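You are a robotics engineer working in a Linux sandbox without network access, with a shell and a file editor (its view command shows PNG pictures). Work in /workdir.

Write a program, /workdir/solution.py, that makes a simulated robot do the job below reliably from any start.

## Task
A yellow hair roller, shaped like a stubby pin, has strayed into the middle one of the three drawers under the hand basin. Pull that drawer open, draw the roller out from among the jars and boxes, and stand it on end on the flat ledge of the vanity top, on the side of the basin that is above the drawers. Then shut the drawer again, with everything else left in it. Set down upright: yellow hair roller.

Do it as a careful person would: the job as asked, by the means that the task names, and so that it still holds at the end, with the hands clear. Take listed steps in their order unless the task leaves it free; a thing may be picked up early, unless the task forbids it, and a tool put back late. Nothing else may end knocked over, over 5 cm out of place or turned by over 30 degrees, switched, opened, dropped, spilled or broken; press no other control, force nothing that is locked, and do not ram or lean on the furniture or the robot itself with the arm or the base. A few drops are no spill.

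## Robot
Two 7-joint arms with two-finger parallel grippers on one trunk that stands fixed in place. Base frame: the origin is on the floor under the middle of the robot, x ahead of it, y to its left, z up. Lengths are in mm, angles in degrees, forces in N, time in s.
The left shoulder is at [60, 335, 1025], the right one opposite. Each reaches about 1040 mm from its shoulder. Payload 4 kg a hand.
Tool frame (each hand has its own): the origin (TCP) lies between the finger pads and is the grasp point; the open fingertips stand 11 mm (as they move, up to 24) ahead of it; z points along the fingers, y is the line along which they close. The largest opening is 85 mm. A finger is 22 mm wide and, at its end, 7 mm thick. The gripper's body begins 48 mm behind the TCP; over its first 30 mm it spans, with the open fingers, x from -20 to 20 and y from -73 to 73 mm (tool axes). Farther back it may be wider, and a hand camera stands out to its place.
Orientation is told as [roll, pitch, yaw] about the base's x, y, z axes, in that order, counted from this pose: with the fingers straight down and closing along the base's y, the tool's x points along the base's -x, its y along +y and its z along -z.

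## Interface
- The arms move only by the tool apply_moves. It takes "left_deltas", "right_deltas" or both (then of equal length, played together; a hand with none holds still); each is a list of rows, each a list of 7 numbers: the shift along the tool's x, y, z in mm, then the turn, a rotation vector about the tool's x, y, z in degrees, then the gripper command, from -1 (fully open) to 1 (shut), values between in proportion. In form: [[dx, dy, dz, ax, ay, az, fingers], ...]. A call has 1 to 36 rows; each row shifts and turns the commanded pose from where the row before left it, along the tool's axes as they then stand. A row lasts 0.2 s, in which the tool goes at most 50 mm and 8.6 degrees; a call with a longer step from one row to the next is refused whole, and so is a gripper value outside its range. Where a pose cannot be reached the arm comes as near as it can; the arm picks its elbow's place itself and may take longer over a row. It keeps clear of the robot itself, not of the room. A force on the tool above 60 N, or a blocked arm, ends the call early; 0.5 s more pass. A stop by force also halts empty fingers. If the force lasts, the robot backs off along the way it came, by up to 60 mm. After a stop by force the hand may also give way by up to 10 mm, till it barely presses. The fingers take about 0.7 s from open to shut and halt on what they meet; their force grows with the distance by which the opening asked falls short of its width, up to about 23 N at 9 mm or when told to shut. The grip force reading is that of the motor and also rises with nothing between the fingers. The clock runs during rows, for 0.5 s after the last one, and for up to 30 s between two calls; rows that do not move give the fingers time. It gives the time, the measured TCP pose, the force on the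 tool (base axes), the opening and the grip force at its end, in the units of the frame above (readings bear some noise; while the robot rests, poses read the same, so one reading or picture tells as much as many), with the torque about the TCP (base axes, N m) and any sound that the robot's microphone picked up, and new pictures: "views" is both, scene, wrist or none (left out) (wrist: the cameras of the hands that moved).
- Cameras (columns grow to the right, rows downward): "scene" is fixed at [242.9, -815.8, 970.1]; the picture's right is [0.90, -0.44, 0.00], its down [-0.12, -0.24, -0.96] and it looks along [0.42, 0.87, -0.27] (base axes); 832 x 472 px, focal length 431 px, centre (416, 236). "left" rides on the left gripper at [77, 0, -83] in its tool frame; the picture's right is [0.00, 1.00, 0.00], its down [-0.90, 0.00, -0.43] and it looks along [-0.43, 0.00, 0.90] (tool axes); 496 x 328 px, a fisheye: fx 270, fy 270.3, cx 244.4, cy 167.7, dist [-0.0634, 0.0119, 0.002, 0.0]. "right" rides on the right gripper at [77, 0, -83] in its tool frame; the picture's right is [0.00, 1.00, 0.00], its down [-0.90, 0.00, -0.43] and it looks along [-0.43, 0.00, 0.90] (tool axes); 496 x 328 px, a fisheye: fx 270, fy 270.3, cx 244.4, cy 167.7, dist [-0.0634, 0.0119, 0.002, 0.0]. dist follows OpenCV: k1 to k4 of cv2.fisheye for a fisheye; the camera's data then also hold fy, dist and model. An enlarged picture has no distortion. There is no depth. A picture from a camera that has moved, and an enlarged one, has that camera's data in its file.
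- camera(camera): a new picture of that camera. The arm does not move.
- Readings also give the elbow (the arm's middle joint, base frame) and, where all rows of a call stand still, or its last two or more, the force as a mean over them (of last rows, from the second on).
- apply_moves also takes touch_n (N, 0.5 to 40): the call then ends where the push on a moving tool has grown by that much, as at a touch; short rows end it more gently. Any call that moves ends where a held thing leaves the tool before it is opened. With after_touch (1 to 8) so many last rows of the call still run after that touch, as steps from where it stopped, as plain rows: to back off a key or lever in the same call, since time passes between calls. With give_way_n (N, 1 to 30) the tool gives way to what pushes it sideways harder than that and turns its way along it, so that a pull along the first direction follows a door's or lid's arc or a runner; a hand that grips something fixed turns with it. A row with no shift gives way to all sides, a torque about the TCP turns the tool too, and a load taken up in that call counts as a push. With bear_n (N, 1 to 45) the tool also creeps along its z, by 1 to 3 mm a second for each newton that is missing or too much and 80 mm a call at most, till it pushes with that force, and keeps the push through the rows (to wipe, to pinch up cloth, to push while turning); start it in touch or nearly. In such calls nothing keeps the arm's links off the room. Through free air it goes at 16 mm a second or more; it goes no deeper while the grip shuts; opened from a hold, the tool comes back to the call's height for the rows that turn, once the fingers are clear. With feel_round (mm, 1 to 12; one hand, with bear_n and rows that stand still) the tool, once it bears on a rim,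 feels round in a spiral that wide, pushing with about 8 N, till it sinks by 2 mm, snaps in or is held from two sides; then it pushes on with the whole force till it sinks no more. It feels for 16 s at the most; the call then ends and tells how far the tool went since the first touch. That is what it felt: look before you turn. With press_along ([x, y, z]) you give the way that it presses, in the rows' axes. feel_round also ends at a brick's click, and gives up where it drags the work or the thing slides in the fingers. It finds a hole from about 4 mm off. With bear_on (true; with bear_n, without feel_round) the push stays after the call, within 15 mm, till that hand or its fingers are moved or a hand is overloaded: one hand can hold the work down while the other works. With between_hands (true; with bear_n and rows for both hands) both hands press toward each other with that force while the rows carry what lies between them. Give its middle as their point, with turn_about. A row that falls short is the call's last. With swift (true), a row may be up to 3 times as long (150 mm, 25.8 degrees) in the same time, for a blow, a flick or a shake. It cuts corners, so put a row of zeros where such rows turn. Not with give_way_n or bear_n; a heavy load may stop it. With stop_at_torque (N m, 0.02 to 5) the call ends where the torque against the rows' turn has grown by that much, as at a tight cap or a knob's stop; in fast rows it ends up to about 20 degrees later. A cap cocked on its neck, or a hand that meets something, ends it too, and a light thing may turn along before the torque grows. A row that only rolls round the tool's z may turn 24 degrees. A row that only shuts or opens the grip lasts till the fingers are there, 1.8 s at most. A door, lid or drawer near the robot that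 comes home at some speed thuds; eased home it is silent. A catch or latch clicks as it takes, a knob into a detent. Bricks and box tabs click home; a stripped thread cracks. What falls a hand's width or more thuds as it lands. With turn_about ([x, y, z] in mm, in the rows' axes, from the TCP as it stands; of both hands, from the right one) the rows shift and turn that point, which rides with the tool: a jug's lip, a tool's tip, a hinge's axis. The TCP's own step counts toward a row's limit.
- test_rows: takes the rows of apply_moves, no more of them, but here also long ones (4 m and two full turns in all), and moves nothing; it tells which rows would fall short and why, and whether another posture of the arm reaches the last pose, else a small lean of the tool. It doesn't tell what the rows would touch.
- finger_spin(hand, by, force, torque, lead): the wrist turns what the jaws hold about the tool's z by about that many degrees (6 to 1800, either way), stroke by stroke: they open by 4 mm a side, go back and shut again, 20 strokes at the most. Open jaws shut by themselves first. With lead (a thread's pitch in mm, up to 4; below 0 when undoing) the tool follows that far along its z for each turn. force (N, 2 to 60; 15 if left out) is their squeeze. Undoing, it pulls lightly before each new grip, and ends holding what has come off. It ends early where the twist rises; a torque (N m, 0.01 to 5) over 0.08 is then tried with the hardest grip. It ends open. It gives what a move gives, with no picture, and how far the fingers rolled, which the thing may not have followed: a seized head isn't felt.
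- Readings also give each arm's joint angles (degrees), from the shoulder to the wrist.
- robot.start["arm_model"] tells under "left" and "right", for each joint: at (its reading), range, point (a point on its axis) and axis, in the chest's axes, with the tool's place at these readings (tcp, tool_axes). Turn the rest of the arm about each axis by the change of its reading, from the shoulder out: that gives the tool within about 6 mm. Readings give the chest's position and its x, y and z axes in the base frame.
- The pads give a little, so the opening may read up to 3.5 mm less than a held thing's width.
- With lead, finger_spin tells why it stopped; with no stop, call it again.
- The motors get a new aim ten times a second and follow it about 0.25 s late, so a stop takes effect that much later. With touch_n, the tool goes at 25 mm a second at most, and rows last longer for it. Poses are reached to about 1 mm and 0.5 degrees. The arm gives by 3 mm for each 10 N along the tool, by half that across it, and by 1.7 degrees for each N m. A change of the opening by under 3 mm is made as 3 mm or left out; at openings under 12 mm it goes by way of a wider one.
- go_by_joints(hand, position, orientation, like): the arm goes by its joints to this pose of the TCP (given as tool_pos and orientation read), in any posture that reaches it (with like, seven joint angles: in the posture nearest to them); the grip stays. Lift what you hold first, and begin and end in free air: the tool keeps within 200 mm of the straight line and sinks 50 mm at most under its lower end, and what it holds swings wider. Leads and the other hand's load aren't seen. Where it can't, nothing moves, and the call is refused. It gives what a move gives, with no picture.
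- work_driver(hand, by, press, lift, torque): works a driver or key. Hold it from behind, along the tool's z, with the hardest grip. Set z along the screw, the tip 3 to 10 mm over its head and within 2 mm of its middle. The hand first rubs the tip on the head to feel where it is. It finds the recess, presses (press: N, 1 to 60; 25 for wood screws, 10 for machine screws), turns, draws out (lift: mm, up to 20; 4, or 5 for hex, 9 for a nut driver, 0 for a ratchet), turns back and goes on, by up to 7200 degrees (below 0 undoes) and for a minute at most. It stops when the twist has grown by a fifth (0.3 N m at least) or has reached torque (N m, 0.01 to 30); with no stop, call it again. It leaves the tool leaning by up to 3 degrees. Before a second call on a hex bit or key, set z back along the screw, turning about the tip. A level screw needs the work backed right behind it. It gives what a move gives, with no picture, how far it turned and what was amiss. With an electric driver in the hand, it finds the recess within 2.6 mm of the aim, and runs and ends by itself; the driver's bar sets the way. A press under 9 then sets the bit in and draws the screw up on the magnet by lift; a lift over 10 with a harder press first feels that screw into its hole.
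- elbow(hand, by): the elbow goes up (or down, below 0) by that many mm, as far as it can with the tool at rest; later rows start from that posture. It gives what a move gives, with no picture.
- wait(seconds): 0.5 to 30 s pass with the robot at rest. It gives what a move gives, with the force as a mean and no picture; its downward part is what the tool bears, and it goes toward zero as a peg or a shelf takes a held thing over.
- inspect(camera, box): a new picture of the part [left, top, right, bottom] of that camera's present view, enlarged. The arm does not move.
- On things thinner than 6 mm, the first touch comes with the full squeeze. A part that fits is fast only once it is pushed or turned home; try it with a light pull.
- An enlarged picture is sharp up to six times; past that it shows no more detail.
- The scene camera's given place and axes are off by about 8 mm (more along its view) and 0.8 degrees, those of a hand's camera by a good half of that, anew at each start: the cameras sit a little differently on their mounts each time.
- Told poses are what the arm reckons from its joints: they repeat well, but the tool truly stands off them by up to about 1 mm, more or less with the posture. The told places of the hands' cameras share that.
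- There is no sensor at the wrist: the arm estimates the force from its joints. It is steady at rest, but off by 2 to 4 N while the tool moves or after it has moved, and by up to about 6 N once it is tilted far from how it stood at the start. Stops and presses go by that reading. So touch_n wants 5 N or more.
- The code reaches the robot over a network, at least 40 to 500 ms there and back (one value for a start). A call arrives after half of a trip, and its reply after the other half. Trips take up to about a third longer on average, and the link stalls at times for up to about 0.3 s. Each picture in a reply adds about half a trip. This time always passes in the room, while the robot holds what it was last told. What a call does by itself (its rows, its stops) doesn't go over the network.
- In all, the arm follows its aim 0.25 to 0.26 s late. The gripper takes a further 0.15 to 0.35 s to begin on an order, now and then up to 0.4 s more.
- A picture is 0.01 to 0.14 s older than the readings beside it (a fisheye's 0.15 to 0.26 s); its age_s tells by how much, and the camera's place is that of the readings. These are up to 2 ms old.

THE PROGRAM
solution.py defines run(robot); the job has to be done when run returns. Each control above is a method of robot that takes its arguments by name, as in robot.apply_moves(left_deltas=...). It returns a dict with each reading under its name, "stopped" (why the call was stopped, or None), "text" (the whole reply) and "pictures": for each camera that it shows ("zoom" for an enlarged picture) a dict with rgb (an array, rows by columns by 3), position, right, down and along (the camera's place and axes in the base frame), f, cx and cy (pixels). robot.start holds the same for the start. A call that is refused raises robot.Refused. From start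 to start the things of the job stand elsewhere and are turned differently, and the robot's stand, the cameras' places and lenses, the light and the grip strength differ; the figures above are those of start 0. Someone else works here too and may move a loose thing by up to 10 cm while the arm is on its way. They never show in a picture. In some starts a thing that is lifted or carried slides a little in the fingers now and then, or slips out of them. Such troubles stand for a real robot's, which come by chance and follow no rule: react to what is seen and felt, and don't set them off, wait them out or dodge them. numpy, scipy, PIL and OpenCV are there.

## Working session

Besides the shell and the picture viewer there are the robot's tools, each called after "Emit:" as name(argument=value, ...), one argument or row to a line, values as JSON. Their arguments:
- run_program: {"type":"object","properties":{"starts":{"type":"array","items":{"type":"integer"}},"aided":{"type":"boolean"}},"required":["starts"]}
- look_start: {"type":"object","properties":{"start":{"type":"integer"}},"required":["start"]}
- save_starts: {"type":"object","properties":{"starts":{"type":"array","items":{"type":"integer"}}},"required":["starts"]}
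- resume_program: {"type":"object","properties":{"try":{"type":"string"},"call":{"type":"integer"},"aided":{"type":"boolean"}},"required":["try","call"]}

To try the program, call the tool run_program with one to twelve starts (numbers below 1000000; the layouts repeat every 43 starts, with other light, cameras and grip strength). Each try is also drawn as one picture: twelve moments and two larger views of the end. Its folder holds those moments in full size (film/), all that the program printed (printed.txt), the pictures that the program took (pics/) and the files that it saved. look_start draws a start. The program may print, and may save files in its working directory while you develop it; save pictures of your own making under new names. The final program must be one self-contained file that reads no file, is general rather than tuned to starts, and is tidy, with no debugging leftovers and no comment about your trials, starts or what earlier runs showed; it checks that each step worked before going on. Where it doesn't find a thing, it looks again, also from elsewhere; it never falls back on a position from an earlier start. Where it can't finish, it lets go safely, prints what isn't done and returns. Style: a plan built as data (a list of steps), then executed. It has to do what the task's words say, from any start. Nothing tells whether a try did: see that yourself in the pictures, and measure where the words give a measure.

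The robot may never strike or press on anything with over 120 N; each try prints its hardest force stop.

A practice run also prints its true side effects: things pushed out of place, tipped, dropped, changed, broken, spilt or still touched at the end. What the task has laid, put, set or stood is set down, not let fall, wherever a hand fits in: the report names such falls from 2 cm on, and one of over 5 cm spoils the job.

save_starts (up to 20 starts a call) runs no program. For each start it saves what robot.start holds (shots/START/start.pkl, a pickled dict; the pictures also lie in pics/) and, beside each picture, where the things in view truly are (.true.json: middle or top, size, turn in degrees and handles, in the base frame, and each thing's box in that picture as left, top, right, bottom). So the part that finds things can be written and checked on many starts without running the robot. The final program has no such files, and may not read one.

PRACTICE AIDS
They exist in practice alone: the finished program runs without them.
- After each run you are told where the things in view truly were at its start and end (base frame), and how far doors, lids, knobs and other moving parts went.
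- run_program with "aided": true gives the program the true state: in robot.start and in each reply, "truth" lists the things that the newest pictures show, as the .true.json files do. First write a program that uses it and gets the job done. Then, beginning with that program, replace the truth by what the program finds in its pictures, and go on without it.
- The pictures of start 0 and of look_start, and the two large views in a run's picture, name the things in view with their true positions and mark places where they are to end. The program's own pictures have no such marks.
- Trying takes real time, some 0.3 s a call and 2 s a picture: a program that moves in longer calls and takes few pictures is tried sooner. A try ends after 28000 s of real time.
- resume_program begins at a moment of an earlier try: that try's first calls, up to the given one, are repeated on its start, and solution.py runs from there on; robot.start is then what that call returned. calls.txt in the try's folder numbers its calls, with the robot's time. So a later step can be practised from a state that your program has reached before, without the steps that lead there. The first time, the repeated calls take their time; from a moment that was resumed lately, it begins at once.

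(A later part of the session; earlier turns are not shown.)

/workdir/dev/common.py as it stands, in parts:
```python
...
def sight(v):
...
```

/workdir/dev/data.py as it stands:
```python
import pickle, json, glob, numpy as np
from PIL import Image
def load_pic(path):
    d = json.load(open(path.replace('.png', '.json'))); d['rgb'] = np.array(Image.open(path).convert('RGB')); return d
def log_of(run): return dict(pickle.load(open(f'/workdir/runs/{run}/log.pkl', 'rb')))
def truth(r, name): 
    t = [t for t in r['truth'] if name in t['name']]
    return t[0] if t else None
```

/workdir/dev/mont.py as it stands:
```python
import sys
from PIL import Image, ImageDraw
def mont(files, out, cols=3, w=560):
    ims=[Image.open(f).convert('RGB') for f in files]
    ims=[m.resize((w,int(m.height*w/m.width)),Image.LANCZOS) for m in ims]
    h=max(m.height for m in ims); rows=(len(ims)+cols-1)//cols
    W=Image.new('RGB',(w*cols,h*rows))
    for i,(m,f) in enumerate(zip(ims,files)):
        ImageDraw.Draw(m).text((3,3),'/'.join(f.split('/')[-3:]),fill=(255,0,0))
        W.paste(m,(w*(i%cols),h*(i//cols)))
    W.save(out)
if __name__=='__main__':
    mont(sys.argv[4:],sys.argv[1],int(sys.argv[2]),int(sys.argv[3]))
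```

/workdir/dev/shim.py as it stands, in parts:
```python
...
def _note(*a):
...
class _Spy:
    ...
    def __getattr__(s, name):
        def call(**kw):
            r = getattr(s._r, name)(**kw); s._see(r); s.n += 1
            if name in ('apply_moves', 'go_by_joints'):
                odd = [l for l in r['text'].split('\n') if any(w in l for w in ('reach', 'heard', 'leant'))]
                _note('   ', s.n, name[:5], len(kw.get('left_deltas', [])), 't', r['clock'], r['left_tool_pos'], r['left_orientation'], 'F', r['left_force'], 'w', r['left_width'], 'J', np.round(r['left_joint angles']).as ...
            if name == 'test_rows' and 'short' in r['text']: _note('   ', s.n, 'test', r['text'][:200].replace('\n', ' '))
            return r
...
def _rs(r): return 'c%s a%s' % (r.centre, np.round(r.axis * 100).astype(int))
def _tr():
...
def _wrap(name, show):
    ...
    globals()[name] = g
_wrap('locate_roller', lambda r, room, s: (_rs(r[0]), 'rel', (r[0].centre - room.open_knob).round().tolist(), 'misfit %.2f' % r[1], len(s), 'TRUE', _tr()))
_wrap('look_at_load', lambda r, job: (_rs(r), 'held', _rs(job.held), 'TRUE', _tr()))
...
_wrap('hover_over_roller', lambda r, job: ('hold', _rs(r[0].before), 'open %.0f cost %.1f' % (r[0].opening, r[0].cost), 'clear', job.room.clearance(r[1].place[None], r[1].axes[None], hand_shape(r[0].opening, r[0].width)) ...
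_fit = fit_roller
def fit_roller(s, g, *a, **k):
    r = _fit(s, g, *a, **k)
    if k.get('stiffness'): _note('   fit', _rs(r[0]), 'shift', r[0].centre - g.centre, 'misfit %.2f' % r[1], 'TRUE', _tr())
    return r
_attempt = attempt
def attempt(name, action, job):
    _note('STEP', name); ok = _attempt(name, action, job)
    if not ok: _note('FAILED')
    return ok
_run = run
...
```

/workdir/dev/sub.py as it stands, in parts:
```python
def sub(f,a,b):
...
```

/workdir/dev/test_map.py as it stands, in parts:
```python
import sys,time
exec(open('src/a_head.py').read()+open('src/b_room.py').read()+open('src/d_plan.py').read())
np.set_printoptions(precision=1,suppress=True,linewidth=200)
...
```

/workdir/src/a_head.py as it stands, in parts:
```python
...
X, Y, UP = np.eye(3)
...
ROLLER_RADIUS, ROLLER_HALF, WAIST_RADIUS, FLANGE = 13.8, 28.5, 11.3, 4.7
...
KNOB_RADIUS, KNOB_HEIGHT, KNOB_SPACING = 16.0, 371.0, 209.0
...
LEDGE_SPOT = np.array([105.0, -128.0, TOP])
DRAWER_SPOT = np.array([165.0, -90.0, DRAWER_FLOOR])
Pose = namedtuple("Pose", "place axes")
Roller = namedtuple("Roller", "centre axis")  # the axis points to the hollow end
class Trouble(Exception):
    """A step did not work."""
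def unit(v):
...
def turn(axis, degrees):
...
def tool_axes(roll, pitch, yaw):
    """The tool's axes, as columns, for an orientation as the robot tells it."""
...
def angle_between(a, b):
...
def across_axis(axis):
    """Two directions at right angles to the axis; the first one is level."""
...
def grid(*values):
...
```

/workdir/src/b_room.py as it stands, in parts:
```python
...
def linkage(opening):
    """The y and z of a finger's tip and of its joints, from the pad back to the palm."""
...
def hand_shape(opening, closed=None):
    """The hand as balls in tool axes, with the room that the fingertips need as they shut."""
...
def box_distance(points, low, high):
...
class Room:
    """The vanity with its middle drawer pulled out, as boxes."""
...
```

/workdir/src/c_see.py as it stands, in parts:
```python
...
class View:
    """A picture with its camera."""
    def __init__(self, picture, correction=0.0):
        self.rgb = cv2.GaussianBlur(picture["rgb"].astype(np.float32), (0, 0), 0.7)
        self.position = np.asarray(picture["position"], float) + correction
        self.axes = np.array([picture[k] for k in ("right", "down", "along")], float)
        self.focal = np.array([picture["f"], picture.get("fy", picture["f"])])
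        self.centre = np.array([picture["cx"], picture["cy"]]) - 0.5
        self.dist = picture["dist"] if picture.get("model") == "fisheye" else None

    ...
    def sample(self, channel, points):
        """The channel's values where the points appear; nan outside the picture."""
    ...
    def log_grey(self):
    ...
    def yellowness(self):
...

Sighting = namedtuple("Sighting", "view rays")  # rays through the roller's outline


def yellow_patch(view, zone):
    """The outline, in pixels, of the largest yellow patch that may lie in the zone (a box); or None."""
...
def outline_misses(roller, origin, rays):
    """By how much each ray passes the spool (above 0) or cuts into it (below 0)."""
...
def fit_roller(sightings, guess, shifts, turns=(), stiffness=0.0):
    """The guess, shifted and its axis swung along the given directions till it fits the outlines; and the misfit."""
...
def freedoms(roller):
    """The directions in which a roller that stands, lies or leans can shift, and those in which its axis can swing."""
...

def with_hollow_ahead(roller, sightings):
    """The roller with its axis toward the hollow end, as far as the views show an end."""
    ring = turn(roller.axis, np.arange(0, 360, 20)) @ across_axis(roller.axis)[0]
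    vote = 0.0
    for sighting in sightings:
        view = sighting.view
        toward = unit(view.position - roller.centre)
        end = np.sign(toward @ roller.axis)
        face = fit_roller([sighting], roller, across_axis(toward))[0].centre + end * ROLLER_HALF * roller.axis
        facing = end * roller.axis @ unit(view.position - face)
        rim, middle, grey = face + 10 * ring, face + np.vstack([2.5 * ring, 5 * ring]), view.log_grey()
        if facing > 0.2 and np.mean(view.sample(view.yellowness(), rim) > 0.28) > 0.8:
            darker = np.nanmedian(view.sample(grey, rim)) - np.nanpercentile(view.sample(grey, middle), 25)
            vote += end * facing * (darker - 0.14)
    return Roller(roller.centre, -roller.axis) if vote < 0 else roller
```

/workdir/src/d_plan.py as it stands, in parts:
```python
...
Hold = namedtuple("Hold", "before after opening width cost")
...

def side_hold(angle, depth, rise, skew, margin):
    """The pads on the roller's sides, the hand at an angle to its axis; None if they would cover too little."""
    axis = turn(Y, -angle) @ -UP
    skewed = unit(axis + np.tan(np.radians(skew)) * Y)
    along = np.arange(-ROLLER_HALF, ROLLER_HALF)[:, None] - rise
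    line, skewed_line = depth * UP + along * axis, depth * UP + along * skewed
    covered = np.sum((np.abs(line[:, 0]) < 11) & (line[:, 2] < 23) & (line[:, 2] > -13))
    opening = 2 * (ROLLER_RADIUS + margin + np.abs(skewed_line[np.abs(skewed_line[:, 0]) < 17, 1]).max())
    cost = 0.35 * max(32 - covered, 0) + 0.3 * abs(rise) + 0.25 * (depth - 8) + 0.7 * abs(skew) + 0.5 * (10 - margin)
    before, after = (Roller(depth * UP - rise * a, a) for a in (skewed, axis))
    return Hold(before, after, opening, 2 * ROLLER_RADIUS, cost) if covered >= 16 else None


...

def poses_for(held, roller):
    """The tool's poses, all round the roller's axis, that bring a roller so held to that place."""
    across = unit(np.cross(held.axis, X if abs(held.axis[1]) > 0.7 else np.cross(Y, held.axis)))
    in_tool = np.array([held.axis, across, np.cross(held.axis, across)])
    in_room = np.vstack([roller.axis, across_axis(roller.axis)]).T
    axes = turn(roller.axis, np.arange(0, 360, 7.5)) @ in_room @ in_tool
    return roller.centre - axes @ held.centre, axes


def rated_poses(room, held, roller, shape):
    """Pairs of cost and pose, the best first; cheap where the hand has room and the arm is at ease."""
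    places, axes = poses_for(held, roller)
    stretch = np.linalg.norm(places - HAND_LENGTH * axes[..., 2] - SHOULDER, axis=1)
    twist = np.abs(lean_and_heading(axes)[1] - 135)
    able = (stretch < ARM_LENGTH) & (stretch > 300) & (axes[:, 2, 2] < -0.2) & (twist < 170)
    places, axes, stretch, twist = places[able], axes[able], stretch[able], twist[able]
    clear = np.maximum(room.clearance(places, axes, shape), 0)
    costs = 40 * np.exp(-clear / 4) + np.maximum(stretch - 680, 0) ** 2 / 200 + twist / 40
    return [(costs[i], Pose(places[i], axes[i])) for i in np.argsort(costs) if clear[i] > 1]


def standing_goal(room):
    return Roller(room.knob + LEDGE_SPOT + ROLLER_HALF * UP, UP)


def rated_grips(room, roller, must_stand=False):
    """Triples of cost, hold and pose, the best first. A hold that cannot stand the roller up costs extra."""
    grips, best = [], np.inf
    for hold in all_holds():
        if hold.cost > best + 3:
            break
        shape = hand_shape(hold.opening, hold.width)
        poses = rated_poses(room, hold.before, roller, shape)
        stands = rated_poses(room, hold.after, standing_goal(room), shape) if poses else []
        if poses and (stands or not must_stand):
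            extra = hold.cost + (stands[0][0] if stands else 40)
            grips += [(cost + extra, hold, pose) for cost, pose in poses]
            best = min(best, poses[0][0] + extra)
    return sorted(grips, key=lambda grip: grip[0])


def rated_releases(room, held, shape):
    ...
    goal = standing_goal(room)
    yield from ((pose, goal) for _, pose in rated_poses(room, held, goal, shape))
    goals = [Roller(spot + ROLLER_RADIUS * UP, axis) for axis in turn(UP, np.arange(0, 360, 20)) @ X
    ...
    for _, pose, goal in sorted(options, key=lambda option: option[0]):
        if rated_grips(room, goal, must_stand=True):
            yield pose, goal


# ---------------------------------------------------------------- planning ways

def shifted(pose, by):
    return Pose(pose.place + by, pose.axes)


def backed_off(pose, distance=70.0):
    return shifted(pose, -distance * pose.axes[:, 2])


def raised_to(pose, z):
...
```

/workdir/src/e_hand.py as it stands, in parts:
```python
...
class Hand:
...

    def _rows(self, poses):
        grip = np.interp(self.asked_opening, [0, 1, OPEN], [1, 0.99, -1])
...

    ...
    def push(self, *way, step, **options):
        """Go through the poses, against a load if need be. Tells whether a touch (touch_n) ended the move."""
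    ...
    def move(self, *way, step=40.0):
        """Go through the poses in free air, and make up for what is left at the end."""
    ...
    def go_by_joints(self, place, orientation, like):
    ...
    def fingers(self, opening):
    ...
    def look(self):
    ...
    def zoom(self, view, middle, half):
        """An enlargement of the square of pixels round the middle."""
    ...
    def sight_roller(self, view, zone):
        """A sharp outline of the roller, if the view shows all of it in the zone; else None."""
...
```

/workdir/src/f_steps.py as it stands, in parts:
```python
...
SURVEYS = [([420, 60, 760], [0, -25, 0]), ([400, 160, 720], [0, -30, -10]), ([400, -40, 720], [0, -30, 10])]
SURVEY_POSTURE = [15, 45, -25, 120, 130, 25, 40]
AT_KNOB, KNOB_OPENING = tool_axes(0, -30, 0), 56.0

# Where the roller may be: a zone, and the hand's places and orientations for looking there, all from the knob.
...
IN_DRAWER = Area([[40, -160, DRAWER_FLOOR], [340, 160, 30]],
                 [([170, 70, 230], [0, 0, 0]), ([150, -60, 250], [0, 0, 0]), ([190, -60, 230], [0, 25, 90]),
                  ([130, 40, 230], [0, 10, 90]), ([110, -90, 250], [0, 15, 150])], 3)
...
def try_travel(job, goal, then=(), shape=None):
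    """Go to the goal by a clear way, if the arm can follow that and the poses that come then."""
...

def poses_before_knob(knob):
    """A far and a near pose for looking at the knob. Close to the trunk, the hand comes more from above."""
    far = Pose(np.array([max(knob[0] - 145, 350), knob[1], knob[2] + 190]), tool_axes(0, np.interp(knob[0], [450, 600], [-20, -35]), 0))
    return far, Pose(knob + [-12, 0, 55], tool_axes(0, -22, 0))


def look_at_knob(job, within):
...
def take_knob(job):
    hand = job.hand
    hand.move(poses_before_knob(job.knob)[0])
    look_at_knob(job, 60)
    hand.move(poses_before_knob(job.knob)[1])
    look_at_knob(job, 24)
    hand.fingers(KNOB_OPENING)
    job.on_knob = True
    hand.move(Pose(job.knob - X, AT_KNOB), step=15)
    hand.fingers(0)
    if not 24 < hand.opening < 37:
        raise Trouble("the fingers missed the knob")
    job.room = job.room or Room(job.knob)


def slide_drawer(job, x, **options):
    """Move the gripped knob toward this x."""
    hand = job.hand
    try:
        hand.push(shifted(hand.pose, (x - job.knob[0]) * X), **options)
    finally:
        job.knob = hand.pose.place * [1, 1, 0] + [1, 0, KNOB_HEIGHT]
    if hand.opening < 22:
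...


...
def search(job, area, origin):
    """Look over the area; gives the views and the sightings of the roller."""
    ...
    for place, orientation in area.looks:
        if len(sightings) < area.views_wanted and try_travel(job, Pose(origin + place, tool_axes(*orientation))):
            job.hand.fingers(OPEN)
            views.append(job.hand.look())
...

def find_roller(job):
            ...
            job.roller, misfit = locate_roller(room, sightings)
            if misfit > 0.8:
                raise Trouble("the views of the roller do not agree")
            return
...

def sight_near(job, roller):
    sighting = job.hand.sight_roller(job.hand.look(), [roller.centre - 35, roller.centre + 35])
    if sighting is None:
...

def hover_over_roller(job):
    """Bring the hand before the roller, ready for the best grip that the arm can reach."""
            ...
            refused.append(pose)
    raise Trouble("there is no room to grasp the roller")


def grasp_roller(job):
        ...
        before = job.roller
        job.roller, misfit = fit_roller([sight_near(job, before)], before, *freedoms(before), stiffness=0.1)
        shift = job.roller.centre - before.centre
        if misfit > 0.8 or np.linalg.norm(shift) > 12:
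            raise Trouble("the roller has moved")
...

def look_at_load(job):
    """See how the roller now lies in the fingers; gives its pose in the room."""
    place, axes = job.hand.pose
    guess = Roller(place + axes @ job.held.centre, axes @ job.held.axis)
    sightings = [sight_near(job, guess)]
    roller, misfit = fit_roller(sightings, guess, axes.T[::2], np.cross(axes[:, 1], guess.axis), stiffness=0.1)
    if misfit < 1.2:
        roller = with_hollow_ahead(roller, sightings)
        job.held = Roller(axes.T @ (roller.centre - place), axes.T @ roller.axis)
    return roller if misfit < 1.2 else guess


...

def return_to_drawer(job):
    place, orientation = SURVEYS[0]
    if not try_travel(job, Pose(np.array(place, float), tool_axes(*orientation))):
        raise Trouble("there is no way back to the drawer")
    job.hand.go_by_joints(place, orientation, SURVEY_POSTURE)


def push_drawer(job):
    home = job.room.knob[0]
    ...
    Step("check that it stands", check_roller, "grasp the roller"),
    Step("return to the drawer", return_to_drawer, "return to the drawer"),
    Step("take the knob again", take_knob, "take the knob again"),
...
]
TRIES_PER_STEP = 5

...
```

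```bash
cd /workdir && cat dev/sub.py && cat > dev/e1.py <<'E'
from sub import sub
# knob poses
sub('f_steps.py','''AT_KNOB, KNOB_OPENING = tool_axes(0, -30, 0), 56.0
''','''KNOB_OPENING = 56.0
''')
sub('f_steps.py','''    far = Pose(np.array([max(knob[0] - 145, 350), knob[1], knob[2] + 190]), tool_axes(0, np.interp(knob[0], [450, 600], [-20, -35]), 0))
    return far, Pose(knob + [-12, 0, 55], tool_axes(0, -22, 0))
''','''    far_pitch, near_pitch = np.interp(knob[0], [450, 600], [-20, -35]), np.interp(knob[0], [360, 460], [-22, -38])
    return (Pose(np.r_[max(knob[0] - 145, 350), knob[1], knob[2] + 190], tool_axes(0, far_pitch, 0)),
            Pose(knob + [-12, 0, 55], tool_axes(0, near_pitch, 0)))
''')
sub('f_steps.py','''    hand.fingers(KNOB_OPENING)
    job.on_knob = True
    hand.move(Pose(job.knob - X, AT_KNOB), step=15)
    hand.fingers(0)
    if not 24 < hand.opening < 37:
        raise Trouble("the fingers missed the knob")
    job.room = job.room or Room(job.knob)
''','''    job.room = job.room or Room(job.knob)
    pitch = np.interp(job.room.open_knob[0], [360, 410], [-30, -37])  # leaves room for the wrist at the pull's end
    hand.fingers(KNOB_OPENING)
    job.on_knob = True
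    hand.move(Pose(job.knob + KNOB_GRIP, tool_axes(0, pitch, 0)), step=15)
    hand.fingers(0)
    if not 24 < hand.opening < 37:
        raise Trouble("the fingers missed the knob")
''')
sub('f_steps.py','KNOB_OPENING = 56.0','KNOB_OPENING, KNOB_GRIP = 56.0, np.array([-2.0, 0.0, 2.0])')
sub('f_steps.py','job.knob = hand.pose.place * [1, 1, 0] + [1, 0, KNOB_HEIGHT]','job.knob = np.r_[(hand.pose.place - KNOB_GRIP)[:2], KNOB_HEIGHT]')
sub('f_steps.py','[([170, 70, 230], [0, 0, 0]), ([150, -60, 250], [0, 0, 0]),','[([150, -60, 250], [0, 0, 0]), ([170, 70, 230], [0, 0, 0]),')
# in-hand fit
sub('c_see.py','''def with_hollow_ahead(''','''def locate_in_hand(sighting, pose, opening, held):
    """The pose of a roller that lay so in the fingers and may have slid since, and the misfit."""
    view, rays = sighting
    # The pads glow yellow beside the roller, so the outline counts only where it is clear of them.
    points = (view.position + np.arange(60, 190, 2)[:, None, None] * rays - pose.place) @ pose.axes
    points[..., 1] = np.abs(points[..., 1])
    rays = rays[box_distance(points, [-11, opening / 2, -60], [11, opening / 2 + 7, linkage(opening)[0, 1]]).min(axis=0) > 1]
    if len(rays) < 10:
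        return None, np.inf
    x, y, z = pose.axes.T

    def slid(dx, dz, angle):
        return Roller(pose.place + pose.axes @ held.centre + dx * x + dz * z, turn(y, angle) @ pose.axes @ held.axis)

    def refined(guess):
        return fit_roller([Sighting(view, rays)], guess, [x, z], np.cross(y, guess.axis), stiffness=0.1)

    fit = refined(slid(0, 0, 0))
    if fit[1] > GOOD_FIT:
        steps = np.arange(-36, 37, 6)
        guesses = sorted(itertools.starmap(slid, grid(steps, steps, np.arange(-60, 61, 15))),
                         key=lambda guess: np.abs(outline_misses(guess, view.position, rays)).mean())
        fit = min(fit, *map(refined, guesses[:4]), key=lambda f: f[1])
    return fit


def with_hollow_ahead(''')
sub('c_see.py','''Sighting = namedtuple("Sighting", "view rays")  # rays through the roller's outline
''','''Sighting = namedtuple("Sighting", "view rays")  # rays through the roller's outline
GOOD_FIT, FAIR_FIT = 0.4, 0.55
''')
E
cd dev && python3 e1.py && cat > t4.py <<'E'
from common import *
import re,os
MOUNT=np.array([[0,1,0],[-0.9026,0,-0.4305],[-0.4305,0,0.9026]])
def cases(run):
    L=open(f'/workdir/runs/{run}/notes.txt').read().split('\n'); calls=open(f'/workdir/runs/{run}/calls.txt').read()
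    off=None; held=None
    for i,l in enumerate(L):
        m=re.search(r'look_at_knob \(array\(\[.*?\]\), array\(\[(.*?)\]\)',l)
        if m: off=np.array(eval(m.group(1)))
        m=re.match(r'\s+(\d+) (apply|go_by) \d+ t \S+ (\[.*?\]) (\[.*?\]) F .*? w (\S+)',l)
        if m: n=int(m.group(1)); pose=Pose(np.array(eval(m.group(3))),tool_axes(*eval(m.group(4)))); w=float(m.group(5))
        m=re.search(r"hover_over_roller \('hold', 'c\[(.*?)\] a\[(.*?)\]",l)
        if m:
            c=np.array(m.group(1).split(),float); a=np.array(m.group(2).split(),float); held=Roller(c*[1,0,1],unit(a*[1,0,1]))
        m=re.search(r"look_at_load .*'TRUE', \((\[.*?\]), 'tilt', (\d+)",l)
        if m: yield n,pose,w,off,held,np.array(eval(m.group(1))),int(m.group(2))
for run in sys.argv[1:]:
    zs=sorted(glob.glob(f'/workdir/runs/{run}/pics/*zoom.png')); pics=[(z,json.load(open(z.replace('.png','.json')))) for z in zs]; used=set()
    for n,pose,w,off,held,true,tilt in cases(run):
        cam=pose.place+pose.axes@[77,0,-83]
        z=[z for z,d in pics if z not in used and np.linalg.norm(np.array(d['position'])-cam)<1.5]
        if not z: print('none'); continue
        z=z[0]; used.add(z)
        v=View(load_pic(z),pose.axes@off); s=sight(v); t=time.time()
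        r,m=locate_in_hand(s,pose,w,held)
        h=with_hollow_ahead(r,[s])
        print(run,z[-12:-9],'held a',held.axis*100,'err',r.centre-true,'tilt %.0f/%d'%(angle_between(h.axis,UP),tilt),'misfit %.2f'%m,'%.1fs'%(time.time()-t))
E
python3 t4.py 017_start11 017_start13 017_start3 017_start5 017_start6 016_start2
```

```text
def sub(f,a,b):
    f='/workdir/src/'+f if '/' not in f else f
    s=open(f).read(); assert s.count(a)==1,(f,a,s.count(a)); open(f,'w').write(s.replace(a,b))
017_start11 052 held a [ 49.8   0.  -86.7] err [-0.4  0.5  1.6] tilt 179/1 misfit 0.32 0.5s
017_start11 111 held a [-49.8   0.  -86.7] err [ 0.1  1.3 -2.3] tilt 43/42 misfit 0.26 0.0s
017_start11 164 held a [-49.8   0.  -86.7] err [ 0.6  0.9 -2. ] tilt 43/42 misfit 0.21 0.0s
017_start11 195 held a [-96.6  -0.  -25.8] err [ 0.5  1.5 -1.2] tilt 93/90 misfit 0.34 0.1s
017_start11 226 held a [-86.6  -0.  -49.9] err [-0.2 -0.1 -1.9] tilt 89/90 misfit 0.29 0.1s
017_start11 232 held a [-86.6  -0.  -49.9] err [3.4 0.1 0.5] tilt 1/1 misfit 0.39 0.1s
017_start11 235 held a [-86.6  -0.  -49.9] err [ 1.7 -0.  -0.1] tilt 0/1 misfit 0.43 0.6s
017_start11 238 held a [-86.6  -0.  -49.9] err [ 2.  -0.2 -0.1] tilt 0/1 misfit 0.43 0.5s
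017_start11 241 held a [-86.6  -0.  -49.9] err [ 1.7 -0.6 -0.2] tilt 2/1 misfit 0.41 0.6s
017_start11 265 held a [ 70.7   0.  -70.7] err [ 0.6 -0.4 -1.7] tilt 1/0 misfit 0.13 0.1s
017_start11 270 held a [ 70.7   0.  -70.7] err [ 1.  -0.3 -1.7] tilt 0/1 misfit 0.11 0.0s
017_start11 273 held a [ 70.7   0.  -70.7] err [ 1.1 -0.2 -1.7] tilt 0/1 misfit 0.10 0.1s
017_start13 054 held a [ 49.8   0.  -86.7] err [-0.5  0.1 -2.8] tilt 0/0 misfit 0.13 0.0s
017_start13 060 held a [ 49.8   0.  -86.7] err [-1.9 -0.5 -2.9] tilt 1/1 misfit 0.13 0.0s
017_start13 064 held a [ 49.8   0.  -86.7] err [-1.2 -0.6 -1.9] tilt 0/1 misfit 0.18 0.0s
017_start3 052 held a [ 49.8   0.  -86.7] err [-0.4  0.5 -2. ] tilt 0/0 misfit 0.15 0.0s
017_start3 058 held a [ 49.8   0.  -86.7] err [-0.3 -0.  -2.5] tilt 0/0 misfit 0.12 0.1s
017_start3 062 held a [ 49.8   0.  -86.7] err [-0.2 -0.2 -2.3] tilt 0/0 misfit 0.13 0.1s
017_start5 054 held a [ 60.   0. -80.] err [ 0.2 -1.2 -0. ] tilt 1/0 misfit 0.16 0.1s
017_start5 061 held a [ 60.   0. -80.] err [-0.1 -0.3 -0.3] tilt 0/1 misfit 0.14 0.1s
017_start5 065 held a [ 60.   0. -80.] err [ 0.8 -1.4 -0.8] tilt 0/1 misfit 0.22 0.0s
017_start6 115 held a [ 70.7   0.  -70.7] err [ 0.8 -0.1  0.9] tilt 1/0 misfit 0.11 0.0s
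017_start6 120 held a [ 70.7   0.  -70.7] err [-0.3 -0.2  1.2] tilt 3/4 misfit 0.11 0.0s
017_start6 123 held a [ 70.7   0.  -70.7] err [ 0.8 -0.2  1.2] tilt 3/4 misfit 0.14 0.0s
016_start2 052 held a [ 49.8   0.  -86.7] err [ 0.1  2.4 -1.6] tilt 0/0 misfit 0.24 0.1s
016_start2 057 held a [ 49.8   0.  -86.7] err [ 0.8  2.  -2. ] tilt 0/0 misfit 0.11 0.0s
016_start2 060 held a [ 49.8   0.  -86.7] err [ 0.9  2.1 -2.3] tilt 0/0 misfit 0.12 0.0s
```

```bash
cd /workdir && python3 dev/mont.py dev/out.png 3 400 runs/017_start11/pics/052_zoom.png runs/017_start13/pics/054_zoom.png runs/017_start6/pics/115_zoom.png
```

```text
(no output)
```

View /workdir/dev/out.png

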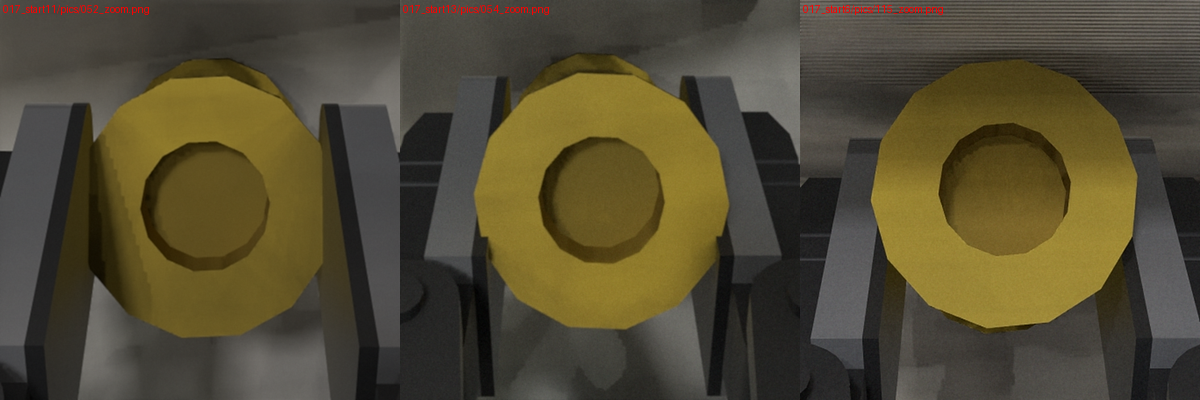

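```bash
cd /workdir && cat > dev/e2.py <<'E'
from sub import sub
sub('c_see.py','''        rim, middle, grey = face + 10 * ring, face + np.vstack([2.5 * ring, 5 * ring]), view.log_grey()
        if facing > 0.2 and np.mean(view.sample(view.yellowness(), rim) > 0.28) > 0.8:
            darker = np.nanmedian(view.sample(grey, rim)) - np.nanpercentile(view.sample(grey, middle), 25)
            vote += end * facing * (darker - 0.14)
''','''        if facing > 0.2 and np.mean(view.sample(view.yellowness(), face + 10 * ring) > 0.28) > 0.8:
            rim, *hollow = view.sample(view.log_grey(), face + np.multiply.outer([9.0, 6.5, 5.5, 4.5], ring))
            darker = np.nanmedian(rim - np.min(hollow, axis=0))
            vote += end * facing * (darker - 0.1)
''')
E
cd dev && python3 e2.py && cat > t5.py <<'E'
from common import *
import re
from PIL import Image
tiles=[]
def probe(r,s,tag):
    view=s.view; ring = turn(r.axis, np.arange(0, 360, 20)) @ across_axis(r.axis)[0]
    toward = unit(view.position - r.centre); end = np.sign(toward @ r.axis)
    face = fit_roller([s], r, across_axis(toward))[0].centre + end * ROLLER_HALF * r.axis
    facing = end * r.axis @ unit(view.position - face)
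    rim, *hollow = view.sample(view.log_grey(), face + np.multiply.outer([9.0, 6.5, 5.5, 4.5], ring))
    d=np.nanmedian(rim - np.min(hollow, axis=0))
    im=np.clip(view.rgb*1.3,0,255).astype(np.uint8); sc=150/im.shape[0]; im=cv2.resize(im,(150,150),interpolation=cv2.INTER_AREA)
    cv2.putText(im,'f%.2f d%.2f'%(facing,d),(2,12),0,0.45,(255,255,255),1); tiles.append(im)
for run in sys.argv[1:]:
    txt=open(f'/workdir/runs/{run}/notes.txt').read()
    off=np.array(eval(re.search(r'look_at_knob \(array\(\[.*?\]\), array\(\[(.*?)\]\)',txt).group(1)))
    rs=[Roller(np.array(c.split(),float),unit(np.array(a.split(),float))) for c,a in re.findall(r"locate_roller \('c\[(.*?)\] a\[(.*?)\]",txt)]
    for z in sorted(glob.glob(f'/workdir/runs/{run}/pics/*zoom.png')):
        v=view(load_pic(z),off)
        if yellow_patch(v,[[-1e4]*3,[1e4]*3]) is None: continue
        s=sight(v)
        r,m=min((fit_roller([s],r,*freedoms(r)) for r in rs),key=lambda f:f[1])
        if m<0.45: probe(r,s,z)
while len(tiles)%10: tiles.append(tiles[0]*0)
Image.fromarray(np.vstack([np.hstack(tiles[i:i+10]) for i in range(0,len(tiles),10)])).save('out.png')
E
python3 t5.py 017_start11 017_start13 017_start3 017_start5 017_start6 2>&1 | tail -5;  python3 t4.py 017_start11 | cut -c1-120
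```

```text
/workdir/dev/t5.py:11: RuntimeWarning: All-NaN slice encountered
  d=np.nanmedian(rim - np.min(hollow, axis=0))
017_start11 052 held a [ 49.8   0.  -86.7] err [-0.4  0.5  1.6] tilt 1/1 misfit 0.32 0.4s
017_start11 111 held a [-49.8   0.  -86.7] err [ 0.1  1.3 -2.3] tilt 43/42 misfit 0.26 0.0s
017_start11 164 held a [-49.8   0.  -86.7] err [ 0.6  0.9 -2. ] tilt 43/42 misfit 0.21 0.0s
017_start11 195 held a [-96.6  -0.  -25.8] err [ 0.5  1.5 -1.2] tilt 93/90 misfit 0.34 0.1s
017_start11 226 held a [-86.6  -0.  -49.9] err [-0.2 -0.1 -1.9] tilt 89/90 misfit 0.29 0.1s
017_start11 232 held a [-86.6  -0.  -49.9] err [3.4 0.1 0.5] tilt 1/1 misfit 0.39 0.1s
017_start11 235 held a [-86.6  -0.  -49.9] err [ 1.7 -0.  -0.1] tilt 0/1 misfit 0.43 0.6s
017_start11 238 held a [-86.6  -0.  -49.9] err [ 2.  -0.2 -0.1] tilt 0/1 misfit 0.43 0.5s
017_start11 241 held a [-86.6  -0.  -49.9] err [ 1.7 -0.6 -0.2] tilt 2/1 misfit 0.41 0.6s
017_start11 265 held a [ 70.7   0.  -70.7] err [ 0.6 -0.4 -1.7] tilt 1/0 misfit 0.13 0.1s
017_start11 270 held a [ 70.7   0.  -70.7] err [ 1.  -0.3 -1.7] tilt 0/1 misfit 0.11 0.0s
017_start11 273 held a [ 70.7   0.  -70.7] err [ 1.1 -0.2 -1.7] tilt 0/1 misfit 0.10 0.1s
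```

View /workdir/dev/out.png

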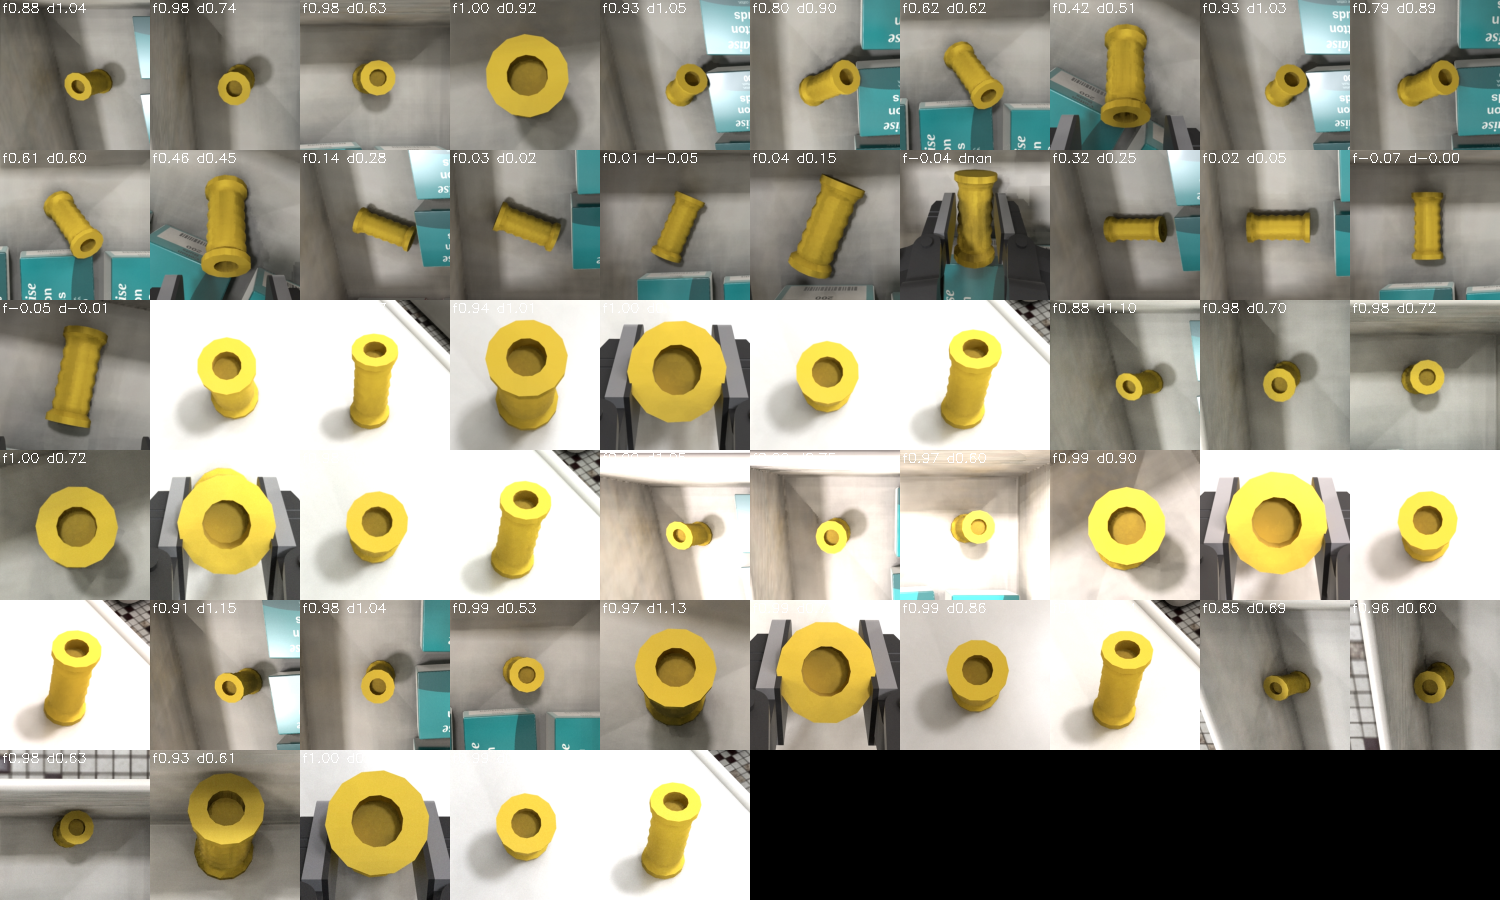

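```bash
cd /workdir && cat > dev/e3.py <<'E'
from sub import sub
sub('c_see.py','(darker - 0.1)','(darker - 0.14)')
# planning
sub('d_plan.py','''def side_hold(angle, depth, rise, skew, margin):
    """The pads on the roller's sides, the hand at an angle to its axis; None if they would cover too little."""
    axis = turn(Y, -angle) @ -UP
    skewed = unit(axis + np.tan(np.radians(skew)) * Y)
    along = np.arange(-ROLLER_HALF, ROLLER_HALF)[:, None] - rise
    line, skewed_line = depth * UP + along * axis, depth * UP + along * skewed
    covered = np.sum((np.abs(line[:, 0]) < 11) & (line[:, 2] < 23) & (line[:, 2] > -13))
    opening = 2 * (ROLLER_RADIUS + margin + np.abs(skewed_line[np.abs(skewed_line[:, 0]) < 17, 1]).max())
    cost = 0.35 * max(32 - covered, 0) + 0.3 * abs(rise) + 0.25 * (depth - 8) + 0.7 * abs(skew) + 0.5 * (10 - margin)
    before, after = (Roller(depth * UP - rise * a, a) for a in (skewed, axis))
    return Hold(before, after, opening, 2 * ROLLER_RADIUS, cost) if covered >= 16 else None
''','''def axis_points(roller):
    return roller.centre + np.arange(-ROLLER_HALF, ROLLER_HALF)[:, None] * roller.axis


def length_between_pads(held):
    x, _, z = axis_points(held).T
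    return np.sum((np.abs(x) < 11) & (-13 < z) & (z < 23))


def side_hold(angle, depth, rise, skew, margin):
    """The pads on the roller's sides, the hand at an angle to its axis; None if they would cover too little."""
    axis = turn(Y, -angle) @ -UP
    before, after = (Roller(depth * UP - rise * a, a) for a in (unit(axis + np.tan(np.radians(skew)) * Y), axis))
    x, y, _ = np.abs(axis_points(before).T)
    opening, covered = 2 * (ROLLER_RADIUS + margin + y[x < 17].max()), length_between_pads(after)
    cost = 0.35 * max(32 - covered, 0) + 0.3 * abs(rise) + 0.25 * (depth - 8) + 0.7 * abs(skew) + 0.5 * (10 - margin)
    return Hold(before, after, opening, 2 * ROLLER_RADIUS, cost) if covered >= 16 else None
''')
sub('d_plan.py','''def poses_for(held, roller):
    """The tool's poses, all round the roller's axis, that bring a roller so held to that place."""
    across = unit(np.cross(held.axis, X if abs(held.axis[1]) > 0.7 else np.cross(Y, held.axis)))
    in_tool = np.array([held.axis, across, np.cross(held.axis, across)])
    in_room = np.vstack([roller.axis, across_axis(roller.axis)]).T
    axes = turn(roller.axis, np.arange(0, 360, 7.5)) @ in_room @ in_tool
    return roller.centre - axes @ held.centre, axes


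def rated_poses(room, held, roller, shape):
    """Pairs of cost and pose, the best first; cheap where the hand has room and the arm is at ease."""
    places, axes = poses_for(held, roller)
''','''def rated_poses(room, places, axes, shape):
    """Pairs of cost and pose, the best first; cheap where the hand has room and the arm is at ease."""
''')
sub('d_plan.py','''def standing_goal(room):''','''def poses_for(room, held, roller, shape):
    """The tool's rated poses, all round the roller's axis, that bring a roller so held to that place."""
    in_tool, in_room = (np.vstack([r.axis, across_axis(r.axis)]) for r in (held, roller))
    axes = turn(roller.axis, np.arange(0, 360, 7.5)) @ in_room.T @ in_tool
    return rated_poses(room, roller.centre - axes @ held.centre, axes, shape)


def standing_goal(room):''')
s=open('/workdir/src/d_plan.py').read()
for a in ('rated_poses(room, hold.before','rated_poses(room, hold.after','rated_poses(room, held, goal'):
    s=s.replace(a,a.replace('rated_poses','poses_for'))
open('/workdir/src/d_plan.py','w').write(s)
sub('d_plan.py','''            yield pose, goal

''','''            yield pose, goal


def rated_presses(room, roller):
    """Poses with the shut fingertips on top of the roller, the best and most upright first."""
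    steep = abs(roller.axis[2])
    top = roller.centre + UP / max(np.sqrt(1 - steep ** 2) / ROLLER_RADIUS, steep / ROLLER_HALF)
    leans = np.arange(-28, 29, 7)
    axes = np.array([tool_axes(roll, pitch, 0) @ turn(UP, twist) for roll, pitch, twist in grid(leans, leans, range(0, 360, 30))])
    poses = rated_poses(room, top - linkage(0)[0, 1] * axes[..., 2], axes, hand_shape(0))
    return [pose for _, pose in sorted(poses, key=lambda pair: pair[0] + 0.4 * angle_between(pair[1].axes[:, 2], -UP))]

''')
# hand
sub('e_hand.py','''    def _rows(self''','''    def elbow_is_in(self):
        """Whether the elbow has swung toward the trunk, which it would meet as the hand goes down."""
        return self.reading[f"{self.side}_joint angles"][2] > 10

    def _rows(self''')
# steps
sub('f_steps.py','''def poses_before_knob(knob):''','''def face_drawers(job):
    """Go before the drawers, where there is room to swing the elbow out."""
    place, orientation = SURVEYS[0]
    if job.room and not try_travel(job, Pose(np.array(place, float), tool_axes(*orientation))):
        raise Trouble("there is no way back to the drawers")
    job.hand.go_by_joints(place, orientation, SURVEY_POSTURE)


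def poses_before_knob(knob):''')
sub('f_steps.py','''def return_to_drawer(job):
    place, orientation = SURVEYS[0]
    if not try_travel(job, Pose(np.array(place, float), tool_axes(*orientation))):
        raise Trouble("there is no way back to the drawer")
    job.hand.go_by_joints(place, orientation, SURVEY_POSTURE)


''','')
sub('f_steps.py','"return to the drawer", return_to_drawer,','"return to the drawer", face_drawers,')
sub('f_steps.py','''    hand.move(poses_before_knob(job.knob)[0])
    look_at_knob(job, 60)
''','''    if hand.elbow_is_in():
        face_drawers(job)
    hand.move(poses_before_knob(job.knob)[0])
    look_at_knob(job, 60)
''')
sub('f_steps.py','''    if not 24 < hand.opening < 37:
        raise Trouble("the fingers missed the knob")
''','''    if not 24 < hand.opening < 37:
        raise Trouble("the fingers missed the knob")
    if hand.elbow_is_in():
        raise Trouble("the elbow is in the way")
''')
sub('f_steps.py','''        if len(sightings) < area.views_wanted and try_travel(job, Pose(origin + place, tool_axes(*orientation))):
''','''        if len(sightings) == area.views_wanted:
            break
        if job.hand.elbow_is_in():
            face_drawers(job)
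        if try_travel(job, Pose(origin + place, tool_axes(*orientation))):
''')
sub('f_steps.py','''            if misfit > 0.8:
''','''            if misfit > FAIR_FIT:
''')
sub('f_steps.py','if misfit > 0.8 or np','if misfit > FAIR_FIT or np')
sub('f_steps.py','''    raise Trouble("there is no room to grasp the roller")
''','''    nudge_roller(job)
    raise Trouble("there was no room for the fingers round the roller")
''')
sub('f_steps.py','''def hover_over_roller(job):''','''def nudge_roller(job):
    """Press the shut fingertips lightly on the roller and draw it a little toward the open."""
    hand, room = job.hand, job.room
    spot = room.knob + LEDGE_SPOT if job.roller.centre[2] > room.knob[2] + 200 else room.open_knob + DRAWER_SPOT
    drag = 35 * unit((spot - job.roller.centre) * [1, 1, 0])
    hand.fingers(0)
    for pose in rated_presses(room, job.roller)[:40:4]:
        if try_travel(job, shifted(pose, 30 * UP), then=[pose, shifted(pose, drag)]):
            if hand.push(shifted(pose, -10 * UP), step=3, touch_n=6):
                hand.push(shifted(hand.pose, -2 * UP), shifted(hand.pose, drag - 2 * UP), step=3)
            hand.move(shifted(hand.pose, 40 * UP), step=15)
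            return


def hover_over_roller(job):''')
sub('f_steps.py','''    """See how the roller now lies in the fingers; gives its pose in the room."""
    place, axes = job.hand.pose
    guess = Roller(place + axes @ job.held.centre, axes @ job.held.axis)
    sightings = [sight_near(job, guess)]
    roller, misfit = fit_roller(sightings, guess, axes.T[::2], np.cross(axes[:, 1], guess.axis), stiffness=0.1)
    if misfit < 1.2:
        roller = with_hollow_ahead(roller, sightings)
        job.held = Roller(axes.T @ (roller.centre - place), axes.T @ roller.axis)
    return roller if misfit < 1.2 else guess
''','''    """See how the roller now lies in the fingers; gives its pose in the room."""
    place, axes = pose = job.hand.pose
    sighting = sight_near(job, place + axes @ job.held.centre)
    roller, misfit = locate_in_hand(sighting, pose, job.hand.opening, job.held)
    if misfit > FAIR_FIT:
        raise Trouble("the roller sits askew in the fingers")
    roller = with_hollow_ahead(roller, [sighting])
    job.held = Roller(axes.T @ (roller.centre - place), axes.T @ roller.axis)
    return roller
''')
sub('f_steps.py','''def sight_near(job, roller):
    sighting = job.hand.sight_roller(job.hand.look(), [roller.centre - 35, roller.centre + 35])''','''def sight_near(job, place):
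    sighting = job.hand.sight_roller(job.hand.look(), [place - 35, place + 35])''')
sub('f_steps.py','sight_near(job, before)]','sight_near(job, before.centre)]')
sub('f_steps.py','''    look_at_load(job)
    shape =''','''    look_at_load(job)
    if length_between_pads(job.held) < 12:
        raise Trouble("the roller has slid to the fingertips")
    shape =''')
sub('f_steps.py','TRIES_PER_STEP = 5','TRIES_PER_STEP = 8')
sub('/workdir/dev/shim.py','''_fit = fit_roller
''','''_wrap('locate_in_hand', lambda r, s, p, o, h: ('misfit %.2f' % r[1], r[0] and _rs(r[0]), 'TRUE', _tr()))
_wrap('nudge_roller', lambda r, job: '')
_fit = fit_roller
''')
sub('/workdir/dev/shim.py',"if k.get('stiffness'):","if k.get('stiffness') and abs(a[0][0][0]) == 1:")
sub('/workdir/dev/shim.py',"r['text'][:200]","r['text'][:90]")
sub('/workdir/dev/shim.py','''    _note('STEP', name); ok = _attempt(name, action, job)
    if not ok: _note('FAILED')
    return ok''','''    def act(job):
        try: action(job)
        except Exception as e: _note('FAILED', name, ':', str(e)[:90]); raise
    _note('STEP', name); return _attempt(name, act, job)''')
E
cd dev && python3 e3.py && cd .. && ./build.sh dev/shim.py && cat dev/test_lying.py | head -40
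```

```text
1068 solution.py
import sys; sys.path.insert(0,'dev')
from test_map import *
from multiprocessing import Pool
def sample(rng,room):
    while True:
        c=room.open_knob+[rng.uniform(62,230),rng.uniform(-138,-57),-81+13.8]; a=turn(UP,rng.uniform(0,360))@X
        pts=c+np.array([s*28.5*a+t*13.8*np.cross(UP,a) for s in(-1,0,1) for t in(-1,1)])
        if room.distance(pts).min()>0: return Roller(c,a)
def one(arg):
    k,i=arg; room=room_of(k); r=sample(np.random.default_rng(i),room); g=rated_grips(room,r)
    kind='none' if not g else ('stand' if rated_poses(room,g[0][1].after,standing_goal(room),hand_shape(g[0][1].opening,g[0][1].width)) else 'stage')
    return k,(r.centre-room.open_knob)[:2],np.degrees(np.arctan2(r.axis[1],r.axis[0])),kind,show(room,g[0]) if g else ''
if __name__=='__main__':
    with Pool(2) as p:
        for k in ((648,57),(698,57),(748,57)):
            res=p.map(one,[(k,i) for i in range(50)])
            print(k,{n:sum(r[3]==n for r in res) for n in('stand','stage','none')})
            if k[0]==648:
                for r in res[:30]: print(r[1],'%.0f'%r[2],r[3],r[4])
            else: print([(int(r[1][0]),int(r[1][1]),int(r[2])) for r in res if r[3]=='none'])
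```

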